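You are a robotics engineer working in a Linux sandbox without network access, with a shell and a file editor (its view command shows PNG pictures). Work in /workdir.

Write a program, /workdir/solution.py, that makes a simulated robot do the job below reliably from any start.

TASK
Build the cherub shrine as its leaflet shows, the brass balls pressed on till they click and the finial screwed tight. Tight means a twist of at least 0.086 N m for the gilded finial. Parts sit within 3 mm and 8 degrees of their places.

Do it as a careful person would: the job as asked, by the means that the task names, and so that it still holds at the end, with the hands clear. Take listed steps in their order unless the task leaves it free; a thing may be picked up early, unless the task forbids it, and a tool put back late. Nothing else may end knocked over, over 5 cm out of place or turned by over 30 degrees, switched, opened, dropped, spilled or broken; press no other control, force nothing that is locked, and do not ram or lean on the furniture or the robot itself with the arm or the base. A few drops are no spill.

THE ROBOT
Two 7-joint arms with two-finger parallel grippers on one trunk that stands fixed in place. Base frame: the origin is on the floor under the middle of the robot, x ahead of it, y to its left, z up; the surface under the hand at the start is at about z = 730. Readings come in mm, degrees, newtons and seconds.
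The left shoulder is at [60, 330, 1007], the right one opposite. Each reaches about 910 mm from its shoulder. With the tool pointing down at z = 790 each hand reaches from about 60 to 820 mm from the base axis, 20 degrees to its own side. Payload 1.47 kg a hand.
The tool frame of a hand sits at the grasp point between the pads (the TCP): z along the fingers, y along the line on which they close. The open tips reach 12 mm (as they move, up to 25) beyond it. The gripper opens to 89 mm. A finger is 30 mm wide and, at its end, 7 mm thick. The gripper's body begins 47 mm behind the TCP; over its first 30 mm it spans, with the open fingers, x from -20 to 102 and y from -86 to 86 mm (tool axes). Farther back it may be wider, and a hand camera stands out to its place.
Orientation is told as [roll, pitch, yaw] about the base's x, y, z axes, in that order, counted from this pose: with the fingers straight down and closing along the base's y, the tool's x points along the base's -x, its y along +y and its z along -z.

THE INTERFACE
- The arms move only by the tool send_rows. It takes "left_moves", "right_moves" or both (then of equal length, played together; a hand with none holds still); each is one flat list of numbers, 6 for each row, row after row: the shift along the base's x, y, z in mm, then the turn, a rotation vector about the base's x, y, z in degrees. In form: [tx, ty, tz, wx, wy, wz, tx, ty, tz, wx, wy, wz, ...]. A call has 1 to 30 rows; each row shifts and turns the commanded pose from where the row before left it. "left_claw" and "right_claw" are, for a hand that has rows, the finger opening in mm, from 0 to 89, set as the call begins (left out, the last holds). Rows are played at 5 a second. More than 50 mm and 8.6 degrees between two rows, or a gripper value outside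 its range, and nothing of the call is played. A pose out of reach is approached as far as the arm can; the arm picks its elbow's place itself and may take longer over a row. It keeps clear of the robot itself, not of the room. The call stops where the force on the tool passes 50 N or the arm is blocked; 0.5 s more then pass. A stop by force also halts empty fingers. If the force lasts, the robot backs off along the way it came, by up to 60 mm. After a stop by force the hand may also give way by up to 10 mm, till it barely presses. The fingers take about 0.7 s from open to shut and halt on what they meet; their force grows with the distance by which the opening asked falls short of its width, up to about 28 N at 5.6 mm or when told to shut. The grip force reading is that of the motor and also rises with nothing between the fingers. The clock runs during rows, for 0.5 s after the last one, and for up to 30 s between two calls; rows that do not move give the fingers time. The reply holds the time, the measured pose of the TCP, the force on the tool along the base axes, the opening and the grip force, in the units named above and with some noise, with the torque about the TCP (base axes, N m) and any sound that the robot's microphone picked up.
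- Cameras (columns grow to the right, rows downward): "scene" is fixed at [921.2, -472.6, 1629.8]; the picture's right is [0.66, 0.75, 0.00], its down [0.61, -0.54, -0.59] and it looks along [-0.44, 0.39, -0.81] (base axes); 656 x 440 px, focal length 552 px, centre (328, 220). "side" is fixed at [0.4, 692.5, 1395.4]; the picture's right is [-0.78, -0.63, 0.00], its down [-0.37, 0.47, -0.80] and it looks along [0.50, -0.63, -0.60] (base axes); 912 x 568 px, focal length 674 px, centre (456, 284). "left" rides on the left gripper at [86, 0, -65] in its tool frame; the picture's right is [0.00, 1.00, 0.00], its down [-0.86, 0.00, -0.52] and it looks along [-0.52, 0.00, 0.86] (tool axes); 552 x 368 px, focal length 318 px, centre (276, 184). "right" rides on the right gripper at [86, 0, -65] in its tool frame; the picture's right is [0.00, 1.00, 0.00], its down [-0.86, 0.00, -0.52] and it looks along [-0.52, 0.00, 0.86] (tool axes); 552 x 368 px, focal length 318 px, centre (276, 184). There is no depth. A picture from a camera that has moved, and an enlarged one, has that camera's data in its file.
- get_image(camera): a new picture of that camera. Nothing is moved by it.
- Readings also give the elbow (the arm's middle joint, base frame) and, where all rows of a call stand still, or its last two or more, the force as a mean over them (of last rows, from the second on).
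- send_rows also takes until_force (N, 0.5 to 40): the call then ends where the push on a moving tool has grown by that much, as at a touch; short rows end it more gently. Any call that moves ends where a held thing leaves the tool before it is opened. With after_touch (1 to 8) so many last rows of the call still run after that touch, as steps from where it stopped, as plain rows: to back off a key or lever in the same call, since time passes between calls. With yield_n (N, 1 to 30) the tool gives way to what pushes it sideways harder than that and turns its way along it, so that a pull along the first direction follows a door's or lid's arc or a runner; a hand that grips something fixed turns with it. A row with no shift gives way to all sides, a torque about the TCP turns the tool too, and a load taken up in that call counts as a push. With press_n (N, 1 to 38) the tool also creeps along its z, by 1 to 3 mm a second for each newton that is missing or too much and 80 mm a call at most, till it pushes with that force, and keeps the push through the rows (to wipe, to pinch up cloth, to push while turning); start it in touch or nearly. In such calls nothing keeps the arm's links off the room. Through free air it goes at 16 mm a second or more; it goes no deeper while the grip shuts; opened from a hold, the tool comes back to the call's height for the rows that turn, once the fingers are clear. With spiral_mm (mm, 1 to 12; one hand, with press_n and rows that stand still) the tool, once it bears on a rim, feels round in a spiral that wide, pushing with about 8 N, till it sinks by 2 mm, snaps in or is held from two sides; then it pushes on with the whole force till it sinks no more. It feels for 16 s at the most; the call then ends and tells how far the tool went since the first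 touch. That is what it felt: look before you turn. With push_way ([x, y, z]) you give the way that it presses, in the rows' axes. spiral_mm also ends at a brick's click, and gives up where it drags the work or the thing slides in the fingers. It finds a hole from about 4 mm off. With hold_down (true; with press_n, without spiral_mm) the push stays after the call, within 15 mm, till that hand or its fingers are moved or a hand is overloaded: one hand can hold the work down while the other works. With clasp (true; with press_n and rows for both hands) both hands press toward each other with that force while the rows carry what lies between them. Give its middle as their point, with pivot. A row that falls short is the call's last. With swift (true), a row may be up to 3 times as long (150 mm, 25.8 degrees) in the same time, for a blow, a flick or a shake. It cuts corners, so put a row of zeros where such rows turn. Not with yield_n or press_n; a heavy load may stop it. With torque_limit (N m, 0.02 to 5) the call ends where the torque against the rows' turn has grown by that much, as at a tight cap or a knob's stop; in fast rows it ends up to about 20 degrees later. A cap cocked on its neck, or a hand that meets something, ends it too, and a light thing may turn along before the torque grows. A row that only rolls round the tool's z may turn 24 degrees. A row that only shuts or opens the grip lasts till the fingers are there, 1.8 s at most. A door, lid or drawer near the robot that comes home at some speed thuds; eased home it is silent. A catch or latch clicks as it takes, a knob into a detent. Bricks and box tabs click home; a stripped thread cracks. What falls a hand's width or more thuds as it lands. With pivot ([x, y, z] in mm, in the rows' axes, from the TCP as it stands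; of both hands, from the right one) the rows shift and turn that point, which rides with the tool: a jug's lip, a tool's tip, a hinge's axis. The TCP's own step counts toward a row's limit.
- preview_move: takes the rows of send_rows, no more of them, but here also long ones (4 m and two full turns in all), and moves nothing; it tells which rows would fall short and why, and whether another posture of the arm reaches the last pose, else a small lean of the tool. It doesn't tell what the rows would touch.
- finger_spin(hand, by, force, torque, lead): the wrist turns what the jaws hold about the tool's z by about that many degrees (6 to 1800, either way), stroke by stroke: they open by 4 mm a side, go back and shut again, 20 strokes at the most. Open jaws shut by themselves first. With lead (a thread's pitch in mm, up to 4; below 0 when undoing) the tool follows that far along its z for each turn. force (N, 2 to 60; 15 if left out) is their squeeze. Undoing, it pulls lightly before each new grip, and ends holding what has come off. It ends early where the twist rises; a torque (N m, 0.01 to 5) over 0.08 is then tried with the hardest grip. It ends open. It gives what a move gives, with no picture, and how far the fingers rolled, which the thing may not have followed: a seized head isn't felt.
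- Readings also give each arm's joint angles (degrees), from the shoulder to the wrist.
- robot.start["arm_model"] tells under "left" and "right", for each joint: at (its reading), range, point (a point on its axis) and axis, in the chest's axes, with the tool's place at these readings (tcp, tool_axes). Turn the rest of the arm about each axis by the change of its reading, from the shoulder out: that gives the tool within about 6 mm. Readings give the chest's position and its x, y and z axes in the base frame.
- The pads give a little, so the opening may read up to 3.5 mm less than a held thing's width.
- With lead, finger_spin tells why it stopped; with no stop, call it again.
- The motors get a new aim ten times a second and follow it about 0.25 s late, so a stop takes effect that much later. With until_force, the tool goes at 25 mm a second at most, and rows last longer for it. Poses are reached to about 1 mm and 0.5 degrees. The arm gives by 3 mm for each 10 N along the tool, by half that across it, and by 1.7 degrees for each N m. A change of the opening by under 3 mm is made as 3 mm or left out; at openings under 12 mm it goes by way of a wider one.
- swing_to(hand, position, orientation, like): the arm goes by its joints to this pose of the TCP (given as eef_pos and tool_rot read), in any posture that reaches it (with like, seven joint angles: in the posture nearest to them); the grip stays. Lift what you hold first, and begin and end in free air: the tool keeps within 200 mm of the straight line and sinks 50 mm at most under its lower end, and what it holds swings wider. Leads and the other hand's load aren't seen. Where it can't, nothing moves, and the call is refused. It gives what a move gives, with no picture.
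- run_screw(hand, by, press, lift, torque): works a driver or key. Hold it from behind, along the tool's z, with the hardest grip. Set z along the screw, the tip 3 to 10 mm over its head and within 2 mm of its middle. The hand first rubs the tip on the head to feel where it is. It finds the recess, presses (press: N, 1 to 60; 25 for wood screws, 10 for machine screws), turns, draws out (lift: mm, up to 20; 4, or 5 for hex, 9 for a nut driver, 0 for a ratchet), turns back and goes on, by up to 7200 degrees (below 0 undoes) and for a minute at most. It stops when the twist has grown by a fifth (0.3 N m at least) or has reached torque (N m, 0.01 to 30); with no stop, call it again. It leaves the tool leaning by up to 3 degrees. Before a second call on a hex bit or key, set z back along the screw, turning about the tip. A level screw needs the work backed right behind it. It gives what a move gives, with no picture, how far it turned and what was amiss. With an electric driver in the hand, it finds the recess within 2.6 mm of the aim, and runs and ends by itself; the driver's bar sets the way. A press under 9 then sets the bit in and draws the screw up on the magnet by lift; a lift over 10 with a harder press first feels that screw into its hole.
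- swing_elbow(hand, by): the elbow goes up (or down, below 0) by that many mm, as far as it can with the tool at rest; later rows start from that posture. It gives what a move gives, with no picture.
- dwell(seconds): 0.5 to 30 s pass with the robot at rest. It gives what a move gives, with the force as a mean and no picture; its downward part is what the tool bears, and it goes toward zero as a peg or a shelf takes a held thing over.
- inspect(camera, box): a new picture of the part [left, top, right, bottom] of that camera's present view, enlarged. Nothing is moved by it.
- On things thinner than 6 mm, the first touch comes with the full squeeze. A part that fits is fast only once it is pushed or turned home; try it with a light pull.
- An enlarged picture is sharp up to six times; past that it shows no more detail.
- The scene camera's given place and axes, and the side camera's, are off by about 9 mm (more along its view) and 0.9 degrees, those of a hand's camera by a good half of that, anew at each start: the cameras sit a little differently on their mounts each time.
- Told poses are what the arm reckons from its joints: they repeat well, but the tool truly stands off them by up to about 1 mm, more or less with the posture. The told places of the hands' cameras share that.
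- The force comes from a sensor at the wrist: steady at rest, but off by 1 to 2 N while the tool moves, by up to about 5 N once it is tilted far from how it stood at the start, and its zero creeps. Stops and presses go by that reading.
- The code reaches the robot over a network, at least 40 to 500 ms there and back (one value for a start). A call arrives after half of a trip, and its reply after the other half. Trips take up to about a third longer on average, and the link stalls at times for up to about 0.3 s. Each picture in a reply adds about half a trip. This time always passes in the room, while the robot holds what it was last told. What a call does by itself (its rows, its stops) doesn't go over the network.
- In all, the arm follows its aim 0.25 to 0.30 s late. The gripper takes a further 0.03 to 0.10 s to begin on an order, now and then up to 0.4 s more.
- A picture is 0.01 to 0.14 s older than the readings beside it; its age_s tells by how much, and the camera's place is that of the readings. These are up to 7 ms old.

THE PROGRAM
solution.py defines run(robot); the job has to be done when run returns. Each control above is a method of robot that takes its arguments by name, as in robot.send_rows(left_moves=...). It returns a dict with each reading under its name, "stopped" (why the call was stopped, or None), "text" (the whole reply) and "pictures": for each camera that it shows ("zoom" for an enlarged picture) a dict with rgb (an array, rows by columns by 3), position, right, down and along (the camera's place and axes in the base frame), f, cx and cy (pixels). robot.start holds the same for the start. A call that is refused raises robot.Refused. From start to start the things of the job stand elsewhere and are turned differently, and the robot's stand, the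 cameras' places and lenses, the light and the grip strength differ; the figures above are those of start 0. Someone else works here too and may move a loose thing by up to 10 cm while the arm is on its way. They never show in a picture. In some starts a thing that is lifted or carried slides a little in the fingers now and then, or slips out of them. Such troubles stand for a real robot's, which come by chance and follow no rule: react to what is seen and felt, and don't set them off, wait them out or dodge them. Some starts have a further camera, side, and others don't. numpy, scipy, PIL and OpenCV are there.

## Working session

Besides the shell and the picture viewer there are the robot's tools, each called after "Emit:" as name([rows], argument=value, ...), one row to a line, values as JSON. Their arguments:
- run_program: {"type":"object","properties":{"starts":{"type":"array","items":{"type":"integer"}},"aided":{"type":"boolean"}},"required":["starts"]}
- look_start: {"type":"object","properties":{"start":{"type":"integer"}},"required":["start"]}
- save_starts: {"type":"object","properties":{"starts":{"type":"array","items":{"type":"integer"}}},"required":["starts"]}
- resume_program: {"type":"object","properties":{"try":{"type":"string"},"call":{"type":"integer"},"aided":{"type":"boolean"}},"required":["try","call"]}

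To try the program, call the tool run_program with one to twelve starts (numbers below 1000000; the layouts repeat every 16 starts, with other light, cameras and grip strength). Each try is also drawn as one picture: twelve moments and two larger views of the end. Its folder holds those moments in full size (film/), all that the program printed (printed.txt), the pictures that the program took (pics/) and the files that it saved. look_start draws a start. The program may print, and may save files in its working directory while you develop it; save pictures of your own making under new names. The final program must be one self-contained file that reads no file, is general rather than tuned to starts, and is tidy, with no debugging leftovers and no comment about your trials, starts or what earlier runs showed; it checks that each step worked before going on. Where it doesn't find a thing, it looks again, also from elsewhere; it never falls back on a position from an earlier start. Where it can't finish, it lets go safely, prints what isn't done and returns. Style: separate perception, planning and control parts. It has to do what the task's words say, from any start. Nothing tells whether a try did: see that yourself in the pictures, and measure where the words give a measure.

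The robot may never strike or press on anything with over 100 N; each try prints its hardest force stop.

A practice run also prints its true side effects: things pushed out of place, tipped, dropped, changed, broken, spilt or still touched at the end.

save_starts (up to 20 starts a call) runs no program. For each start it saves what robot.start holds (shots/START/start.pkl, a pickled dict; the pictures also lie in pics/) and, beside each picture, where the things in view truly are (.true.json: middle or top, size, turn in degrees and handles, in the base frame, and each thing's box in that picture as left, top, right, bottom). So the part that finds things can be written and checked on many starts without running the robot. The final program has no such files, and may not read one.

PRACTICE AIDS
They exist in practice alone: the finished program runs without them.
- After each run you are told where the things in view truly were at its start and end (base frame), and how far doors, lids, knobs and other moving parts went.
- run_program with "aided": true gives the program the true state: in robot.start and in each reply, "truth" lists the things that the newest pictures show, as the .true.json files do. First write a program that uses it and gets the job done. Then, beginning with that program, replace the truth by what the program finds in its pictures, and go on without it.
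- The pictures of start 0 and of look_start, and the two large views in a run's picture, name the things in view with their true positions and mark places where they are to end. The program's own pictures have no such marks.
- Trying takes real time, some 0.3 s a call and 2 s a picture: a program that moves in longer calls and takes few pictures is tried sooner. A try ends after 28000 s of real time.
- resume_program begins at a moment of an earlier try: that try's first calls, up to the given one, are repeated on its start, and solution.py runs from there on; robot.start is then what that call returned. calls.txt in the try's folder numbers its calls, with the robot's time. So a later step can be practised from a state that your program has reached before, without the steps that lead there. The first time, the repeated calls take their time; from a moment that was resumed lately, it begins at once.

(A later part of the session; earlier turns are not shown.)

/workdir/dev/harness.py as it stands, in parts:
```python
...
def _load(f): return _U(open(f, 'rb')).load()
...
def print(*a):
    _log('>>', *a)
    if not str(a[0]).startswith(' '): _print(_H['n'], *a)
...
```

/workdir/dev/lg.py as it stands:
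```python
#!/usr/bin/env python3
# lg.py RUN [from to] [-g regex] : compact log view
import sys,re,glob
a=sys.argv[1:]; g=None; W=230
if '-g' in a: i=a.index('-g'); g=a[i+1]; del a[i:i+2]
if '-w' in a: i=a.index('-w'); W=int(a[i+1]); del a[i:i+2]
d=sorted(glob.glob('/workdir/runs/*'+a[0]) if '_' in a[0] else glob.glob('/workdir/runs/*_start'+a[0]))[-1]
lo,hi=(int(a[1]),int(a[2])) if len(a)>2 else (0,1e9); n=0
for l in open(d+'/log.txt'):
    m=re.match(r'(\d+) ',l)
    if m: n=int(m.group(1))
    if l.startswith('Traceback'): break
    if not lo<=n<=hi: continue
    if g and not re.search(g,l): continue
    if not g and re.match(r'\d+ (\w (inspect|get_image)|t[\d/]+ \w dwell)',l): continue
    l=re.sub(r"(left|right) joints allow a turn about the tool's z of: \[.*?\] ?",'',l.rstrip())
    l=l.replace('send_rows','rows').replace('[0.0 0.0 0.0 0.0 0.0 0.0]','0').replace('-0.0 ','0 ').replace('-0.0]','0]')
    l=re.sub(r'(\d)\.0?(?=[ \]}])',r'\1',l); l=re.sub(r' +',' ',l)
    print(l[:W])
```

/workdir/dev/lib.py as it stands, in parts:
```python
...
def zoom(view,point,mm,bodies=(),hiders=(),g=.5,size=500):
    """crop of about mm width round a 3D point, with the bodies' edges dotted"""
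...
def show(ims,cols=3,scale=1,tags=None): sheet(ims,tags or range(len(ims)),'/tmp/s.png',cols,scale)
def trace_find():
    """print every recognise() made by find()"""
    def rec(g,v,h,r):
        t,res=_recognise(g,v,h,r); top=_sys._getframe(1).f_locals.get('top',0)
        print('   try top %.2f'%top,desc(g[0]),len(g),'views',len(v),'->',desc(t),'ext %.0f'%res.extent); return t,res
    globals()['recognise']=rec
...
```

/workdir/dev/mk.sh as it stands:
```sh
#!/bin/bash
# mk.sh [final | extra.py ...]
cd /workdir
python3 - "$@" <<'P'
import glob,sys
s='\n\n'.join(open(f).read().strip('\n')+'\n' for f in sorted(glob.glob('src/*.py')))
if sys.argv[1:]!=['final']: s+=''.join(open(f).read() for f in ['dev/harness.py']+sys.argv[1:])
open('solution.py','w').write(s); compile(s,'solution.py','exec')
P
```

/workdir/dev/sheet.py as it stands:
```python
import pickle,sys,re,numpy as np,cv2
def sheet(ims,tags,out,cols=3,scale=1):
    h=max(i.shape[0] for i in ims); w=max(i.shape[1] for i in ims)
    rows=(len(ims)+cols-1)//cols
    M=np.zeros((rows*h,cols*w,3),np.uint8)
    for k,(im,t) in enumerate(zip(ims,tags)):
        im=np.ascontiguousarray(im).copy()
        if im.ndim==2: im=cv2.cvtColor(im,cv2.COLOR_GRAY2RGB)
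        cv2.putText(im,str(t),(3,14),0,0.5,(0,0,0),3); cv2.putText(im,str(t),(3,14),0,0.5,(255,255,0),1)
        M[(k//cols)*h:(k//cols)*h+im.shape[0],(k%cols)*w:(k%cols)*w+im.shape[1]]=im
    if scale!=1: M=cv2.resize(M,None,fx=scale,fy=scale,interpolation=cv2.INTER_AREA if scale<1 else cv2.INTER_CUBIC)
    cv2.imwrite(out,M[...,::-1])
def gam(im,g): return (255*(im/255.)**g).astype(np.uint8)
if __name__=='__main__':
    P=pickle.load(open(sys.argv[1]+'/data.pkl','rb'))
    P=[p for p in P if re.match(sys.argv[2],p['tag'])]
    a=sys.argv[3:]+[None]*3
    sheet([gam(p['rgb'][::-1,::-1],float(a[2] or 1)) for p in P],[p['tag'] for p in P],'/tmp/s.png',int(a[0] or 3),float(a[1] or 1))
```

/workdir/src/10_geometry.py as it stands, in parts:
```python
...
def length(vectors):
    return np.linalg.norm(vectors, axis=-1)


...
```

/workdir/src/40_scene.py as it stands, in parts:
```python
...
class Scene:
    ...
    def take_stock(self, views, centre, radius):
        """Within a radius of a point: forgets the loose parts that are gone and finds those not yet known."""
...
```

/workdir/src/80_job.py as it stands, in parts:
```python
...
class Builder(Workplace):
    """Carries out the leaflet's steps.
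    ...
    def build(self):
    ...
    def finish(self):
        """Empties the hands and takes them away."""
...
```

```bash
cd /workdir; cat > dev/rs.sh <<'E'
#!/bin/bash
# rs.sh RUN CKPREFIX [last step count]
cd /workdir; f=$(ls /workdir/runs/$1/ck/$2* | head -1)
cat > dev/x1.py <<P

def _resume(robot):
    b = _load('$f')[0]; b.vain_hunts = 0; b.setbacks = 0
    $4
    class Done(Exception): pass
    accept = Builder.accept
    def stop(s, part):
        accept(s, part)
        if len(s.scene.shrine) >= ${3:-99}: raise Done
    Builder.accept = stop
    try: b.build()
    except Done: pass
    b.finish(); print(len(b.scene.shrine), b.faults)
P
dev/mk.sh dev/x1.py; echo $f
E
chmod +x dev/rs.sh; python3 dev/lg.py 023_start39 0 700 -g "STOCK|MOVE|>> " -w 420 | cut -c1-420
```

```text
STOCK 18.9s {'ball': 1, 'finial': -1} plinth [475, -49, 777] up1 s0.72; cherub panel [568, -348, 807] up1 s0.64; medallion [491, -339, 763] up1 s0.68; wing [490, -220, 774] up1 s0.63; wing [561, -220, 774] up1 s0.67; deck [430, 175, 757] up1 s0.71; timer case [573, 282, 816] up1 s0.66; candle [438, -453, 737] up0 s0.64; ball [299, -139, 751] up1 s0.84; ball [446, -360, 751] up1 s0.76; ball [307, -333, 751] up1 s0.79;
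STOCK 0.8s {'ball': 1, 'finial': -1} ball [242, -11, 740] up0.2 s0.31
STOCK 0.5s {'ball': 1, 'finial': -1} medallion [491, -339, 763] up1 s0.68; ball [446, -360, 751] up1 s0.80
STOCK 0.4s {'ball': 1, 'finial': -1} ball [347, -63, 751] up1 s0.86
STOCK 0.4s {'ball': 1, 'finial': -1} ball [307, -332, 751] up1 s0.86
STOCK 0.4s {'ball': 1, 'finial': -1} ball [299, -140, 751] up1 s0.85
STOCK 4.8s {'leg': 2, 'ball': 1, 'finial': -1} plinth [475, -49, 777] up1 s0.72; cherub panel [568, -348, 807] up1 s0.64; medallion [491, -339, 763] up1 s0.68; wing [490, -220, 774] up1 s0.63; wing [561, -220, 774] up1 s0.67; deck [430, 175, 757] up1 s0.71; timer case [573, 282, 816] up1 s0.66; candle [438, -453, 737] up0 s0.64; cup [369, -433, 742] up1 s0.63; leg [564, 106, 757] up1 s0.57; candle [345, -237, 769] up
STOCK 0.8s {'leg': 2, 'ball': 1, 'finial': -1} ball [242, -11, 738] up0.1 s0.33
STOCK 0.6s {'leg': 2, 'ball': 1, 'finial': -1} leg [496, 349, 740] up0 s0.44
STOCK 0.2s {'leg': 2, 'ball': 1, 'finial': -1} ball [347, -63, 751] up1 s0.86
STOCK 0.2s {'leg': 2, 'ball': 1, 'finial': -1} ball [299, -140, 751] up1 s0.85
STOCK 0.2s {'leg': 2, 'ball': 1, 'finial': -1} ball [446, -360, 751] up1 s0.80
STOCK 0.2s {'leg': 2, 'ball': 1, 'finial': -1} ball [307, -332, 751] up1 s0.86
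STOCK 0.2s {'leg': 2, 'ball': 1, 'finial': -1} cup [542, -450, 741] up1 s0.62; leg [542, -451, 744] up1 s0.45
MOVE left leg [564, 106, 757] up1 s0.57 -> [525 21 777] cost 0 w 21 lean 0 0.0
>> peck leg IN [-0.1 -0.15 0.15 0.27 0.19 -0.1 ]
MOVE right leg [297, 96, 757] up1 s0.62 -> [ 525 -120 777] cost 0 w 21 lean 0 0.0
>> Step 2: the leg isn't where it was.
STOCK 1.7s {'leg': 2, 'ball': 1, 'finial': -1} deck [430, 175, 757] up1 s0.71; leg [330, 239, 757] up1 s0.61; ball [347, -63, 751] up1 s0.86; ball [242, -11, 740] up-0.1 s0.38; leg [336, 55, 757] up1 s0.59
STOCK 0.7s {'leg': 2, 'ball': 1, 'finial': -1} ball [239, -6, 740] up0.2 s0.39
STOCK 1.0s {'leg': 2, 'ball': 1, 'finial': -1} leg [496, 349, 740] up0 s0.44
STOCK 0.2s {'leg': 2, 'ball': 1, 'finial': -1} ball [299, -140, 751] up1 s0.85
STOCK 0.2s {'leg': 2, 'ball': 1, 'finial': -1} ball [446, -360, 751] up1 s0.80
STOCK 0.2s {'leg': 2, 'ball': 1, 'finial': -1} ball [307, -332, 751] up1 s0.86
STOCK 0.2s {'leg': 2, 'ball': 1, 'finial': -1} ball [347, -63, 751] up1 s0.86
STOCK 0.2s {'leg': 2, 'ball': 1, 'finial': -1} cup [542, -450, 741] up1 s0.62; leg [542, -451, 744] up1 s0.45
MOVE right leg [330, 239, 757] up1 s0.61 -> [ 525 -120 777] cost 0 w 21 lean 0 0.0
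>> peck leg IN [ 0.07 -0.49 -0.26 -0.1 -0.04 -0 ]
MOVE left leg [336, 55, 757] up1 s0.59 -> [465 20 777] cost 0 w 21 lean 0 0.0
>> peck leg IN [-0.7 0.28 -0.02 -0.14 -0.13 -0 ]
MOVE right leg [542, -451, 744] up1 s0.45 -> [ 465 -119 777] cost 2.1 w 21 lean 0 0.0
>> peck leg rim [ -0.32 0.28 -41.87 -0.08 0.35 -0.21]
>> peck leg rim [ -0.02 -3.22 -48.67 -0.18 0.32 0.29]
>> peck leg rim [ 0.68 0.18 -41.77 0.36 -0.15 -0.26]
>> peck leg rim [ -0.12 -3.22 -48.57 -0.37 -0.14 -0.28]
>> peck leg rim [ 1.08 0.08 -41.77 0.31 0.04 0.22]
>> peck leg rim [ -0.12 -2.12 -48.87 -0.15 0.22 0.3 ]
>> peck leg rim [ -0.52 -2.02 -48.77 -0.16 0.22 -0.2 ]
>> peck leg rim [ 1.28 0.68 -41.77 -0.08 0.35 -0.21]
>> peck leg rim [ -1.22 -2.62 -48.57 -0.01 0.06 -0.09]
>> Step 4: the leg doesn't go into its seat.
>> peck leg rim [ -0.54 -0.78 -41.72 -0.13 0.18 0.03]
>> peck leg rim [ 0.26 -1.18 -41.72 0.18 -0.21 0.07]
>> peck leg rim [ -0.14 -1.98 -46.32 0.33 -0.05 0.14]
>> peck leg rim [ -0.04 -0.68 -41.32 0.11 -0.09 0.05]
>> peck leg rim [ -2.84 -2.88 -48.32 0.11 -0.09 0.05]
>> peck leg rim [ 1.26 -0.18 -41.62 -0.25 0.11 0.04]
>> peck leg rim [ 0.66 -0.08 -41.52 0.18 -0.21 0.07]
>> peck leg rim [ -2.74 -4.68 -47.72 0.11 -0.09 0.05]
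>> peck leg rim [ 0.76 -0.38 -41.52 0.04 0.03 0.04]
>> Step 4: the leg doesn't go into its seat.
>> peck leg rim [ -0.48 -1.47 -41.26 0.01 0 -0.38]
>> peck leg rim [ -0.48 -1.57 -41.16 0.04 0.1 0.11]
>> peck leg rim [ -3.58 -2.17 -48.26 0.04 0.1 0.11]
>> peck leg rim [ 0.52 -1.57 -41.26 0.4 0.31 -0.42]
>> peck leg rim [ 0.22 -0.57 -41.06 -0.23 -0.14 0.15]
>> peck leg rim [ -3.58 -3.97 -47.66 -0.4 0.01 0.13]
>> peck leg rim [ 1.22 -1.27 -41.16 0.38 0.21 0.09]
>> peck leg rim [ -2.98 -1.17 -47.96 -0.37 0.1 -0.38]
>> peck leg rim [ -0.78 -4.47 -47.66 0.35 0.11 0.2 ]
>> Step 4: the leg doesn't go into its seat.
STOCK 1.2s {'cup': 1, 'ball': 1, 'leg': 1, 'finial': -1} deck [430, 175, 757] up1 s0.71; ball [347, -63, 751] up1 s0.86; ball [239, -6, 740] up0.2 s0.39; cup [315, 88, 753] up1 s0.54
STOCK 0.8s {'cup': 1, 'ball': 1, 'leg': 1, 'finial': -1} ball [242, -14, 740] up0.2 s0.34
STOCK 0.6s {'cup': 1, 'ball': 1, 'leg': 1, 'finial': -1} leg [496, 349, 740] up0 s0.42
STOCK 0.2s {'cup': 1, 'ball': 1, 'leg': 1, 'finial': -1} ball [299, -140, 751] up1 s0.85
STOCK 0.2s {'cup': 1, 'ball': 1, 'leg': 1, 'finial': -1} ball [446, -360, 751] up1 s0.80
STOCK 0.2s {'cup': 1, 'ball': 1, 'leg': 1, 'finial': -1} ball [307, -332, 751] up1 s0.86
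STOCK 0.2s {'cup': 1, 'ball': 1, 'leg': 1, 'finial': -1} ball [347, -63, 751] up1 s0.86
STOCK 0.3s {'cup': 1, 'ball': 1, 'leg': 1, 'finial': -1} cup [369, -433, 742] up1 s0.63; leg [369, -433, 744] up1 s0.46
MOVE right leg [369, -433, 744] up1 s0.46 -> [ 459 -122 777] cost 7.3 w 21 lean 8 7.0
>> Step 4: the leg isn't where it was.
STOCK 0.7s {'cup': 2, 'ball': 1, 'leg': 1, 'finial': -1} medallion [491, -339, 763] up1 s0.68; candle [438, -453, 737] up0 s0.64; cup [369, -433, 742] up1 s0.63; ball [446, -360, 751] up1 s0.80; ball [307, -332, 751] up1 s0.86; cup [447, -362, 754] up-1 s0.28; leg [368, -434, 745] up1 s0.40
STOCK 0.3s {'cup': 1, 'ball': 1, 'leg': 1, 'finial': -1} medallion [491, -339, 763] up1 s0.68; ball [446, -360, 751] up1 s0.80
STOCK 0.8s {'cup': 1, 'ball': 1, 'leg': 1, 'finial': -1} ball [241, -10, 740] up0.1 s0.38
STOCK 0.4s {'cup': 1, 'ball': 1, 'finial': -1} cup [369, -433, 742] up1 s0.63
STOCK 0.9s {'cup': 1, 'ball': 1, 'finial': -1} cup [314, 88, 754] up1 s0.67
STOCK 0.1s {'ball': 1, 'finial': -1}
STOCK 0.2s {'ball': 1, 'finial': -1} ball [299, -140, 751] up1 s0.85
```

```bash
cd /workdir/dev; sed -n 1,119p ../src/35_find.py; ls ../runs/023_start39/ck | grep stock | head -9 | tr '\n' ' '; cat > /tmp/x.py <<'E'
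from lib import *
import lib
F=sorted(glob.glob('/workdir/runs/023_start39/ck/*stock.pkl'))
sc,V,c,r=ld(F[1]); trace_find(); sc.take_stock(V,c,r)
show([zoom(v,(242,-11,742),90,[t for t in sc.loose if length(t.middle-c)<40],size=400,g=.7) for v in V],3)
E
python3 - < /tmp/x.py; cd ..;  python3 dev/lg.py 023_start39 1040 1140 -g "STOCK|MOVE|>> |finial" -w 2000 | sed 's/STOCK.*\(finial \[[^;]*\).*/STOCK \1/' | cut -c1-160
```

```text
# ---------------------------------------------------------------------------
# Perception: finding things by their colour and outline
# ---------------------------------------------------------------------------

TABLE_HUE = np.array([-0.245, -0.2])
COLOURS = ("table", "board", "brass", "red", "white", "dark", "gilded", "print")


def hues_of(view):
    """How red, how yellow and how bright each pixel is, as logarithms."""
    red, green, blue = cv2.split(np.log(cv2.GaussianBlur(view.rgb.astype(np.float32), (0, 0), 1) + 8))
    return red - green, (red + green) / 2 - blue, np.maximum(red, green)


def colour_cast(view):
    """The board's hue in a picture that shows much of it and of the table."""
    bins = np.linspace(-0.6, 0.8, 141)
    counts = ndimage.gaussian_filter(np.histogram2d(*map(np.ravel, hues_of(view)[:2]), bins)[0], 1.5)
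    paired = counts * ndimage.shift(counts, -100 * TABLE_HUE, order=1)
    return bins[list(np.unravel_index(paired.argmax(), paired.shape))] + 0.005


@lru_cache(maxsize=64)
def colours_of(view):
    """For each pixel, one bit for each of the COLOURS that it has."""
    red, yellow, bright = hues_of(view)
    red, yellow = red - view.cast[0], yellow - view.cast[1]
    green, tan = red < -0.18, np.hypot(red, yellow) < 0.05
    ground = (bright + 0.2 * green)[green | tan]
    bright = bright - (np.percentile(ground[::9], 70) if len(ground) > 5000 else np.percentile(bright, 97))
    table, board = green & (bright > -1), tan & (bright > -0.7)
    cog = (red > 0.12) & (red > 0.55 * yellow)
    brass = (yellow > 0.15 - 0.2 * np.minimum(bright, 0)) & ~cog
    white = (yellow < -0.045) & (bright > -0.25) & ~green
    dark = ((bright < -0.65) | (yellow < -0.17) & (bright < -0.25)) & ~(table | brass | cog)
    glare = (bright > 0.15) & ~(white | green)
    masks = (table, board, brass, cog | glare & ~brass, white, dark, dark | brass | glare, ~(table | board))
    return sum(mask.astype(np.uint8) << bit for bit, mask in enumerate(masks))


class Carving:
    """For the points of a grid over the table: in what share of the views each has a colour.

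    Views in which a known body covers the point are left out.
    """

    def __init__(self, views, bodies, low, high, cell):
        self.views, self.low, self.cell = views, np.array(low, float), cell
        self.size = tuple(int(cells) + 1 for cells in (high - self.low) / cell)
        self.grid = self.low + cell * np.dstack(np.meshgrid(*map(np.arange, self.size)))
        self._images = [cv2.merge([colours_of(view), self._cover(view, bodies)]) for view in views]
        self._layers = {}

    @staticmethod
    def _cover(view, bodies):
        """For each pixel, up to which height over the table a known body hides things."""
        cover = np.zeros(view.rgb.shape[:2], np.uint8)
        hulls = [transform(body.pose, hull) for body in (*bodies, *view.hiders) for hull in body.shape.hulls]
        for hull in sorted(hulls, key=lambda hull: hull[:, 2].max()):
            outline = cv2.convexHull(np.clip(view.project(hull), -9000, 9000).astype(np.int32))
            height = float(np.clip(hull[:, 2].max() - TABLE_HEIGHT, 0, 255))
            cv2.fillConvexPoly(cover, outline, height)
            cv2.polylines(cover, [outline], True, height, 4)
        return cover

    def layer(self, colour, z):
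        height = round((z - TABLE_HEIGHT) / (1.5 * self.cell)) * 1.5 * self.cell
        if (colour, height) not in self._layers:
            hits, seen = np.zeros((2, *self.size[::-1]), np.uint8)
            plane = np.array([(self.cell, 0, self.low[0]), (0, self.cell, self.low[1]),
                              (0, 0, TABLE_HEIGHT + height), (0, 0, 1)])
            for view, image in zip(self.views, self._images):
                lens = np.c_[view.focal * np.eye(3, 2), (*view.centre, 1)]
                colours, cover = cv2.split(cv2.warpPerspective(
                    image, lens @ inverse(view.pose)[:3] @ plane, self.size,
                    flags=cv2.INTER_NEAREST | cv2.WARP_INVERSE_MAP, borderValue=(0, 255)))
                free = cover <= int(np.clip(height - 2, 0, 254))
                seen += free
                hits += free & (colours >> COLOURS.index(colour))
            self._layers[colour, height] = hits / (seen + np.float32(0.2))
        return self._layers[colour, height]

    def share(self, colour, places, offsets):
        """For each place, the mean share of a colour at offsets from it (their z is absolute)."""
        cells = np.rint((places + offsets[:, None, :2] - self.low) / self.cell).astype(int)
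        cells = np.clip(cells, 0, np.subtract(self.size, 1)) @ (1, self.size[0])
        return np.mean([self.layer(colour, z).take(row) for z, row in zip(offsets[:, 2], cells)], axis=0)


def resting(kind, rest):
    """The pose of a part that rests on the plane z = 0, its middle over the origin."""
    body = Body(kind.shape, turn(*rest))
    return shift(*-body.middle[:2], -body.corners[:, 2].min()) @ body.pose


@lru_cache(maxsize=None)
def template(kind, rest):
    """Points on top of a resting part, near its outline, and points in the air just beside it."""
    body = Body(kind.shape, resting(kind, rest))
    high = body.bounds[1]
    step = 0.7 * (high[0] * high[1]) ** 0.25
    places = np.dstack(np.meshgrid(*[np.arange(-count, count + 1) * step for count in high[:2] // step + 3]))
    points = np.c_[places.reshape(-1, 2), np.full(places.size // 2, high[2])]
    falling = np.arange(len(points))
    while len(falling):
        room = body.distance(points[falling])
        points[falling, 2] -= np.maximum(room, 0) + 0.5
        falling = falling[(room > 0) & (points[falling, 2] > 0)]
    tops = points[:, 2].reshape(places.shape[:2])
    away, nearest = ndimage.distance_transform_edt(tops <= 0, return_indices=True)
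    within = ndimage.distance_transform_edt(tops > 0)
    points = np.dstack([places, tops[tuple(nearest)]])
    return [np.random.default_rng(0).permutation(points[(depth > 0) & (depth < most)])[:70]
            for depth, most in ((within, 3), (away, 2))]


def distance_to(bodies, points):
    return np.min([body.distance(points, 30) for body in bodies], axis=0, initial=np.inf)

0067_stock.pkl 0076_stock.pkl 0085_stock.pkl 0094_stock.pkl 0103_stock.pkl 0112_stock.pkl 0174_stock.pkl 0183_stock.pkl 0192_stock.pkl    try top 0.63 finial [239, -10, 747] up1.0 s1.00 24 views 3 -> ball [242, -11, 740] up0.2 s0.31 ext 212
>> peck cog IN [-0.3 0.18 -0.12 0.05 0.17 -0.2 ]
CK 1050 do finial
STOCK 3.8s {'ball': 2, 'finial': -1} plinth [471, -54, 777] up1 s0.72; medallion [491, -339, 763] up1 s0.68; candle [438, -453, 737] up0 s0.64; cup [369, -433, 
STOCK 0.7s {'ball': 1, 'finial': -1} cup [369, -433, 742] up1 s0.63
STOCK finial [248, -4, 744] up0.3 s0.27
CK 1116 do finial
MOVE left finial [248, -4, 744] up0.3 s0.27 -> [422 183 758] cost 33.9 w 25.6 lean 20 31.0
 FIT 1120_273_pick_finial sup 0.27 ext 142 moved [ 1.03 -0.81 -0 4.62 -7.16 -5.48]
>> Step 15: the finial isn't where it was.
STOCK finial [233, -14, 743] up-0.3 s0.32
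CK 1129 do finial
MOVE left finial [233, -14, 743] up-0.3 s0.32 -> [422 183 754] cost 64.8 w 25.6 lean 10 8.0
 FIT 1132_275_pick_finial sup 0.38 ext 161 moved [-0.89 1.76 -0.48 1.68 -3.08 -9.61]
 FIT 1132_276_pick_finial sup 0.15 ext 136 moved [ 0.14 -0.91 0.03 1.29 -3.98 -2.92]
 FIT 1140_277_fit_held_finial sup 0.31 ext 115 moved [ 0.94 0.16 0.61 -0.01 3.59 -0.1 ]
 FIT 1140_278_fit_held_finial sup 0.31 ext 117 moved [1.74 0.06 1.47 0.01 8.36 0.01]
 FIT 1140_279_fit_held_finial sup 0.57 ext 125 moved [-1.31 -0.01 4.77 0.02 9.83 0.03]
 FIT 1140_280_fit_held_finial sup 0.53 ext 123 moved [-0.04 0 0.1 0.01 0.34 0 ]
```

View /tmp/s.png

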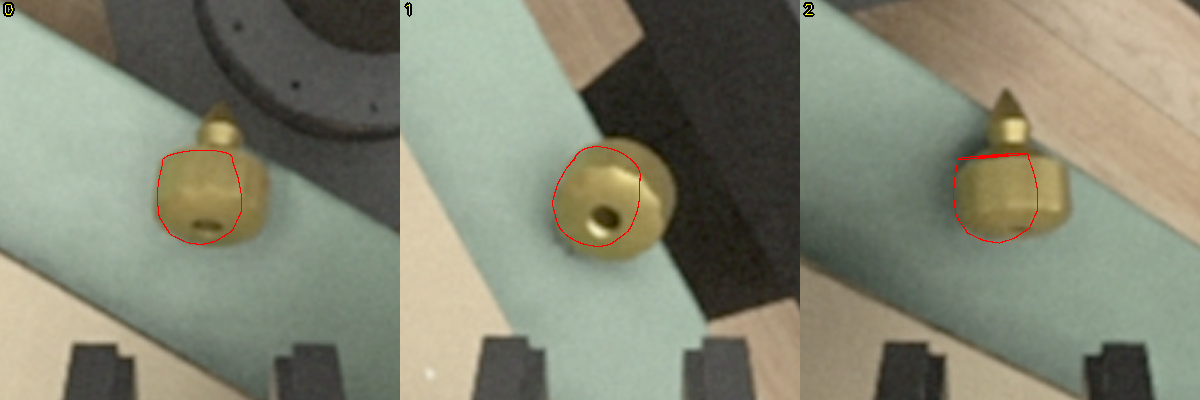

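```bash
cd /workdir; ls; wc -l src/*.py; ls runs | tail -20
```

```text
bak
dev
pics
runs
shots
solution.py
src
start0
    15 src/00_head.py
   284 src/10_geometry.py
   219 src/20_kit.py
   172 src/30_fit.py
   224 src/35_find.py
   169 src/40_scene.py
   145 src/50_arm.py
   229 src/55_grasp.py
    90 src/58_route.py
   184 src/70_hand.py
   138 src/75_look.py
   316 src/80_job.py
  2185 total
012_start1
013_start1
014_start1
015_start1
016_start1
017_start1
018_start10
018_start3
018_start4
018_start5
019_start10
020_start5
021_start10
022_start10
023_start34
023_start35
023_start38
023_start39
024_start38
025_start38
```

```bash
cd /workdir; cat src/20_kit.py; cat dev/rs.sh dev/mk.sh
```

```text
# ---------------------------------------------------------------------------
# What is known beforehand: the robot, the bench, the kit and its leaflet
# ---------------------------------------------------------------------------

DOWN = np.diag([-1.0, 1.0, -1.0, 1.0])
CAMERA = shift(86, 0, -65) @ turn(y=-31.1) @ turn(z=90)
WIDEST = 89.0
SIDES = (-1, 1)


def box(width, depth, bottom, top, x=0.0, y=0.0, **options):
    return Prism(rectangle(width, depth, x, y), bottom, top, **options)


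def rod(radius, bottom, top, x=0.0, y=0.0):
    profile = [(0, bottom), (radius, bottom), (radius, top - 1.2), (radius - 1, top), (0, top)]
    return Lathe(profile, shift(x, y), sides=24)


def tip_reach(gap):
    """How far the fingertips reach beyond the TCP."""
    return np.sqrt(55 ** 2 - ((gap - 18) / 2) ** 2) - 30


def _finger():
    def layer(half_width, root, tip, corner, inner, outer):
        angles = np.linspace(0, np.pi / 2, 4)
        bend = corner * np.c_[np.cos(angles) - 1, np.sin(angles) - 1] + (half_width, tip)
        return plate(np.r_[[(-half_width, root), (half_width, root)], bend, bend[::-1] * (-1, 1)], inner, outer)

    exact = Shape(layer(14.7, -38.7, -1.33, 2.7, 0.2, 2), layer(16.05, -40.1, 0, 4, 2, 7.15),
                  layer(7.7, -48, -7.6, 6, 7.15, 14.27), box(24, 14, -60, -40.5, y=10, drawn=False))
    return exact, Shape(box(33, 8, -41, 0.3, y=3.4), box(17, 8, -41, -7, y=10.5), box(32, 18, -60, -38, y=9))


FINGER, FINGER_HULL = _finger()


def fingers(gap, tool=np.eye(4), shape=FINGER_HULL):
    return [Body(shape, tool @ turn(z=angle) @ shift(0, gap / 2, tip_reach(gap))) for angle in (0, 180)]


@lru_cache
def hand_balls(gap):
    """Balls (x, y, z, radius) that cover the hand, the bulky ones with room to spare."""
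    finger = [(x, 3.4, z, 3.6) for x in (-12.4, -6.2, 0, 6.2, 12.4) for z in (-3.6, -10)]
    finger += [(x, 3.4, z, 3.8) for x in (-12.4, 12.4) for z in (-17, -24, -31)]
    finger += [(0, 7.4, z, 7.4) for z in (-14, -23, -32)]
    finger += [(-8, 10, -44, 10), (8, 10, -44, 10), (0, 23, -57, 11), (0, 37, -68, 12), (0, 29, -84, 13)]
    finger = np.array(finger) + (0, gap / 2, tip_reach(max(gap - 10, 18)), 0)
    body = [(x, y, -62, 18) for x in (-11, 11) for y in (-36, -18, 0, 18, 36)]
    body += [(0, y, z, radius) for y in (-22, 22) for z, radius in ((-88, 36), (-116, 39), (-146, 42))]
    body += [(0, 0, -178, 56), (-43, 0, -92, 22), (-43, 0, -112, 22),
             (95, 0, -82, 24), (72, 0, -98, 13), (54, 0, -110, 13)]
    return np.r_[finger, finger * (1, -1, 1, 1), body]


TRUNK = Body(Shape(rod(85, 700, 1600, -30), box(290, 900, 600, 745, 10)), np.eye(4))


@dataclass
class Grip:
    """A place to hold a part. Unturned, the fingers point down and close along the part's y.

    `depths` are how far the fingertips may go past the centre, the best first.
    """

    centre: tuple
    width: float
    depths: tuple
    asides: tuple = ()
    turned: tuple = (0, 0, 0)
    cost: float = 0.0


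@dataclass(eq=False)
class Kind:
    """A kind of part. Its origin is the middle of its underside and its front faces -y.

    `rests` are the turns in which it can lie still, `engagement` is how far it slides
    onto or into its seat, and `play` is how closely it has to be brought over that.
    """

    name: str
    colour: str
    shape: Shape
    grips: tuple = ()
    engagement: float = 0.0
    rests: tuple = ((0, 0, 0),)
    round: bool = False
    reversible: bool = False
    play: float = 0.5


STANDING, LYING, ON_ITS_BACK, UPENDED = (0, 0, 0), (90, 0, 0), (-90, 0, 0), (180, 0, 0)

# The bench is told from the middle of its board's top, with x away from the robot.
TABLE_HEIGHT, BOARD_THICKNESS, STAND_DEPTH = 730.0, 12.0, 14.0
BOARD = Kind("board", "board", Shape(box(330, 740, -BOARD_THICKNESS, 0)))
STANDS = Shape(box(24, 110, 0, 8, 130, -300), box(21.6, 49.6, 0, 9, 50, -290),
               *[box(19.6, 31.4, 0, STAND_DEPTH, x, -145) for x in (50, 120)],
               *[box(28, 28, 0, 12.5, -30, y) for y in (-262, -318)])
TABLE = Shape(box(820, 1190, -300, -BOARD_THICKNESS, 197, -100))
WALL = Shape(box(2400, 600, -300, 1200, 200, -995))
LEAFLET = Kind("leaflet", "print", Shape(
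    Prism(rectangle(424, 3, 0, 1.5), 1.7, 304, pose=turn(x=-30)),
    Prism([(3, 0), (152, 0), (152, 258)], -210, 210, pose=turn(z=90) @ turn(x=90), drawn=False)))

RODS = [(70 * side, y) for y in (50, -10) for side in SIDES]
PINS = [(66 * side, -48) for side in SIDES]

PLINTH = Kind("plinth", "dark", Shape(
    box(190, 140, 0, 0.01), box(190, 140, 0, 10.6, drawn=False),
    box(188.1, 138.1, 11.6, 11.7, holes=[rectangle(184.25, 134.25)]),
    box(181.5, 131.5, 10, 19.6, drawn=False), box(181.5, 131.5, 19.6, 19.7, holes=[rectangle(37.8, 9.5, 0, -51.7)]),
    *[rod(2.3, 20, 70, *place) for place in RODS], *[rod(2.3, 20, 26.8, *place) for place in PINS]))

_HALF_LEG = [(2.8, 0), (10.05, 0), (10.45, 1), (10.45, 4), (8.45, 6), (9.85, 10.5)]
LEG = Kind("leg", "brass", Shape(Lathe(_HALF_LEG + [(10.45, 15)] + [(r, 30 - z) for r, z in _HALF_LEG[::-1]])),
           [Grip((0, 0, 18), 21, (13, 6), (6, 10.5))], 50, (STANDING, LYING), round=True, reversible=True, play=0.7)

_LUG = [(-14, 12), (14, 12), (14, 22), (7, 27.5), (0, 29.5), (-7, 27.5), (-14, 22)]
DECK = Kind("deck", "dark", Shape(
    box(164, 84, 0, 12, holes=[rectangle(98.5, 52, 0, 8), rectangle(95.4, 11.5, 0, -26)]
        + [oval(6.15, 6.15, x, y - 20) for x, y in RODS]),
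    box(110, 76, 0, 4, drawn=False),
    *[Prism(_LUG, 72, 80, pose=turn(z=90 * side) @ turn(x=90)) for side in SIDES]),
    [Grip((0, 0, 7), 84, (5.5,), (20, 40))]
    + [Grip((76 * side, 0, 21), 8, (7,), turned=(0, 0, 90), cost=12) for side in SIDES], 20, play=0.9)

CASE = Kind("timer case", "gilded", Shape(
    Taper(arch(93.8, 0, 123.7), arch(81.3, 0, 117.7), -25, 25),
    *[box(27.2, 13.8, 82, 98, 56.4 * side, 4, holes=[rectangle(15.2, 7.2, 59 * side, 4)]) for side in SIDES],
    Lathe([(0, 119), (9.8, 119), (9.8, 125), (0, 125)]), rod(2.8, 125, 148)),
    [Grip((0, 0, 108), 50, (14,)), Grip((0, 0, 138), 6, (10, 5), turned=(0, 0, 90), cost=6),
     Grip((0, 0, 142), 6, (6,), (10.5,), turned=(0, 0, 90), cost=25)]
    + [Grip((66 * side, 4, 90), 16, (7,), turned=(90 * face, 0, 0), cost=10) for side in SIDES for face in SIDES],
    8, (STANDING, LYING, ON_ITS_BACK), play=0.6)

BALL = Kind("ball", "brass", Shape(Lathe(
    [(0, 10), (2.5, 10), (2.5, 1.2), (3.5, 0), (8, 0), (8, 0.8), (9.1, 5), (9.55, 8.7), (9.3, 12.8),
     (7.1, 16.8), (3.7, 18.8), (0, 19.8)])),
    [Grip((0, 0, 9), 19, (7.5, 5.5), (6, 10.5))], 8, (STANDING, LYING, UPENDED), round=True, play=0.7)

PANEL = Kind("cherub panel", "dark", Shape(
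    plate(arch(93.4, 8, 131.5), 0.2, 3.2), box(94, 10, 0, 8), plate(oval(84, 72, 0, 48), -11, 0.2, drawn=False)),
    [Grip((0, 1.7, 127), 3, (4,), (5,))], 8, (ON_ITS_BACK, LYING))

_WING = [(-6.9, 13.7), (6.9, 13.7), (16.3, 17.4), (21.8, 15.8), (24.8, 21.5), (32.5, 22.3), (33.6, 29.7),
         (42.8, 33.2), (42.7, 40), (52, 47.5), (48.7, 53), (57.8, 67.2), (38, 65), (18.5, 59.5),
         (4.2, 49.2), (-4.9, 32.3)]
_TAB = [(-6.35, 0), (6.35, 0), (7, 0.65), (7, 13.7), (-7, 13.7), (-7, 0.65)]
WING = Kind("wing", "white", Shape(plate(_WING, -2.8, 2.8), plate(_TAB, -3, 3)),
            [Grip((12, 0, 37), 5.6, (12, 6)), Grip((21, 0, 38), 38.5, (2,), (13.5,), turned=(42, 42, 83), cost=60)],
            14, (LYING, ON_ITS_BACK), play=0.4)

TOOTH = 22.5
_TEETH = [transform(turn(z=TOOTH * tooth), (*corner, 0))[:2]
          for tooth in range(16) for corner in ((16.1, -2.1), (19, -1), (19, 1), (16.1, 2.1))]
COG = Kind("cog", "red", Shape(
    Prism(_TEETH, 0, 2.9, [oval(22, 22)]), Lathe([(3.27, 0), (8, 0), (8, 11), (7, 12), (3.27, 12)])),
    [Grip((0, 0, 9), 16, (5, 3.5), (6, 10.5)), Grip((0, 0, 2), 37, (1.5,), cost=8)], 23, round=True)

FINIAL = Kind("finial", "brass", Shape(Lathe(
    [(0, 12), (3.2, 12), (3.2, 0), (12.2, 0), (12.8, 1.5), (12.8, 12.7), (4, 19.7), (5.5, 24), (1, 33.7), (0, 33.7)])),
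    [Grip((0, 0, 8.5), 25.6, (7, 5), (6, 10.5))], 11, (STANDING, LYING), round=True)

CUP = Kind("cup", "brass", Shape(Lathe(
    [(0, 8), (2.7, 8), (2.7, 0), (11, 0), (11, 2), (7.5, 4), (7.5, 9), (11, 11), (11, 23), (8.3, 23), (7.4, 22),
     (7.4, 11.2), (0, 11.2)])),
    [Grip((0, 0, 17), 22, (9, 5), (6, 10.5)), Grip((0, 0, 11), 22, (6,), (10.5,), cost=6)],
    7, (STANDING, LYING, UPENDED), round=True)

CANDLE = Kind("candle", "white", Shape(Lathe(
    [(0, 0), (7, 0), (7, 44.6), (4.7, 47.5), (0.5, 49.5), (0.5, 53.4), (0, 53.4)])),
    [Grip((0, 0, 32), 14, (13, 4), (6, 10.5))], 12, (STANDING, LYING), round=True)

MEDALLION = Kind("medallion", "dark", Shape(
    plate(oval(55.7, 31.2, 0, 27.7, 40), -2.5, 2.5), box(35.8, 7.8, 0, 13.7),
    plate(oval(53, 29.6, 0, 27.7, 40), -2.7, 2.7, holes=[oval(49.3, 26.6, 0, 27.7, 40)])),
    [Grip((0, 0, 31), 5, (12, 6)), Grip((0, 0, 27.7), 56, (10, 5), (8,), turned=(0, 0, 90), cost=3),
     Grip((0, 0, 27.7), 56, (2.2,), (13.5,), turned=(0, 0, 90), cost=60)],
    9, (STANDING, ON_ITS_BACK))

LARGE = (PLINTH, DECK, CASE, PANEL)
SMALL = (LEG, BALL, CUP, FINIAL, CANDLE, COG, WING, MEDALLION)
FLOORS = {PLINTH: (20,), DECK: (4, 12)}
IN_STANDS = [(PANEL, shift(130, -300) @ turn(z=-90)), (MEDALLION, shift(50, -290) @ turn(z=-90)),
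             *[(WING, shift(x, -145, 0.4) @ turn(z=-90) @ turn(y=3)) for x in (50, 120)]]


@dataclass(eq=False)
class Step:
    """A part, its seat as told from the plinth, and the number of the step whose part guides it.

    Where the fingers can't follow it all the way, it is left to sink the last `drop` by itself.
    """

    kind: Kind
    seat: np.ndarray
    host: int = 0
    drop: float = 0.0


STEPS = [
    Step(PLINTH, np.eye(4)),
    *[Step(LEG, shift(*place, 20)) for place in RODS],
    Step(DECK, shift(0, 20, 50)),
    *[Step(BALL, shift(*place, 62)) for place in RODS],
    Step(CASE, shift(0, 28, 54), 5),
    Step(PANEL, shift(0, -6, 54), 5, drop=3),
    Step(WING, shift(59, 32, 138), 10),
    Step(WING, shift(-59, 32, 138) @ turn(z=180), 10),
    Step(COG, shift(0, 28, 179), 10),
    Step(FINIAL, shift(0, 28, 191), 10),
    *[Step(CUP, shift(*place, 20)) for place in PINS],
    *[Step(CANDLE, shift(*place, 31.2), host) for place, host in zip(PINS, (16, 17))],
    Step(MEDALLION, shift(0, -51.7, 11)),
]
#!/bin/bash
# rs.sh RUN CKPREFIX [last step count]
cd /workdir; f=$(ls /workdir/runs/$1/ck/$2* | head -1)
cat > dev/x1.py <<P

def _resume(robot):
    b = _load('$f')[0]; b.vain_hunts = 0; b.setbacks = 0
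    $4
    class Done(Exception): pass
    accept = Builder.accept
    def stop(s, part):
        accept(s, part)
        if len(s.scene.shrine) >= ${3:-99}: raise Done
    Builder.accept = stop
    try: b.build()
    except Done: pass
    b.finish(); print(len(b.scene.shrine), b.faults)
P
dev/mk.sh dev/x1.py; echo $f
#!/bin/bash
# mk.sh [final | extra.py ...]
cd /workdir
python3 - "$@" <<'P'
import glob,sys
s='\n\n'.join(open(f).read().strip('\n')+'\n' for f in sorted(glob.glob('src/*.py')))
if sys.argv[1:]!=['final']: s+=''.join(open(f).read() for f in ['dev/harness.py']+sys.argv[1:])
open('solution.py','w').write(s); compile(s,'solution.py','exec')
P
```

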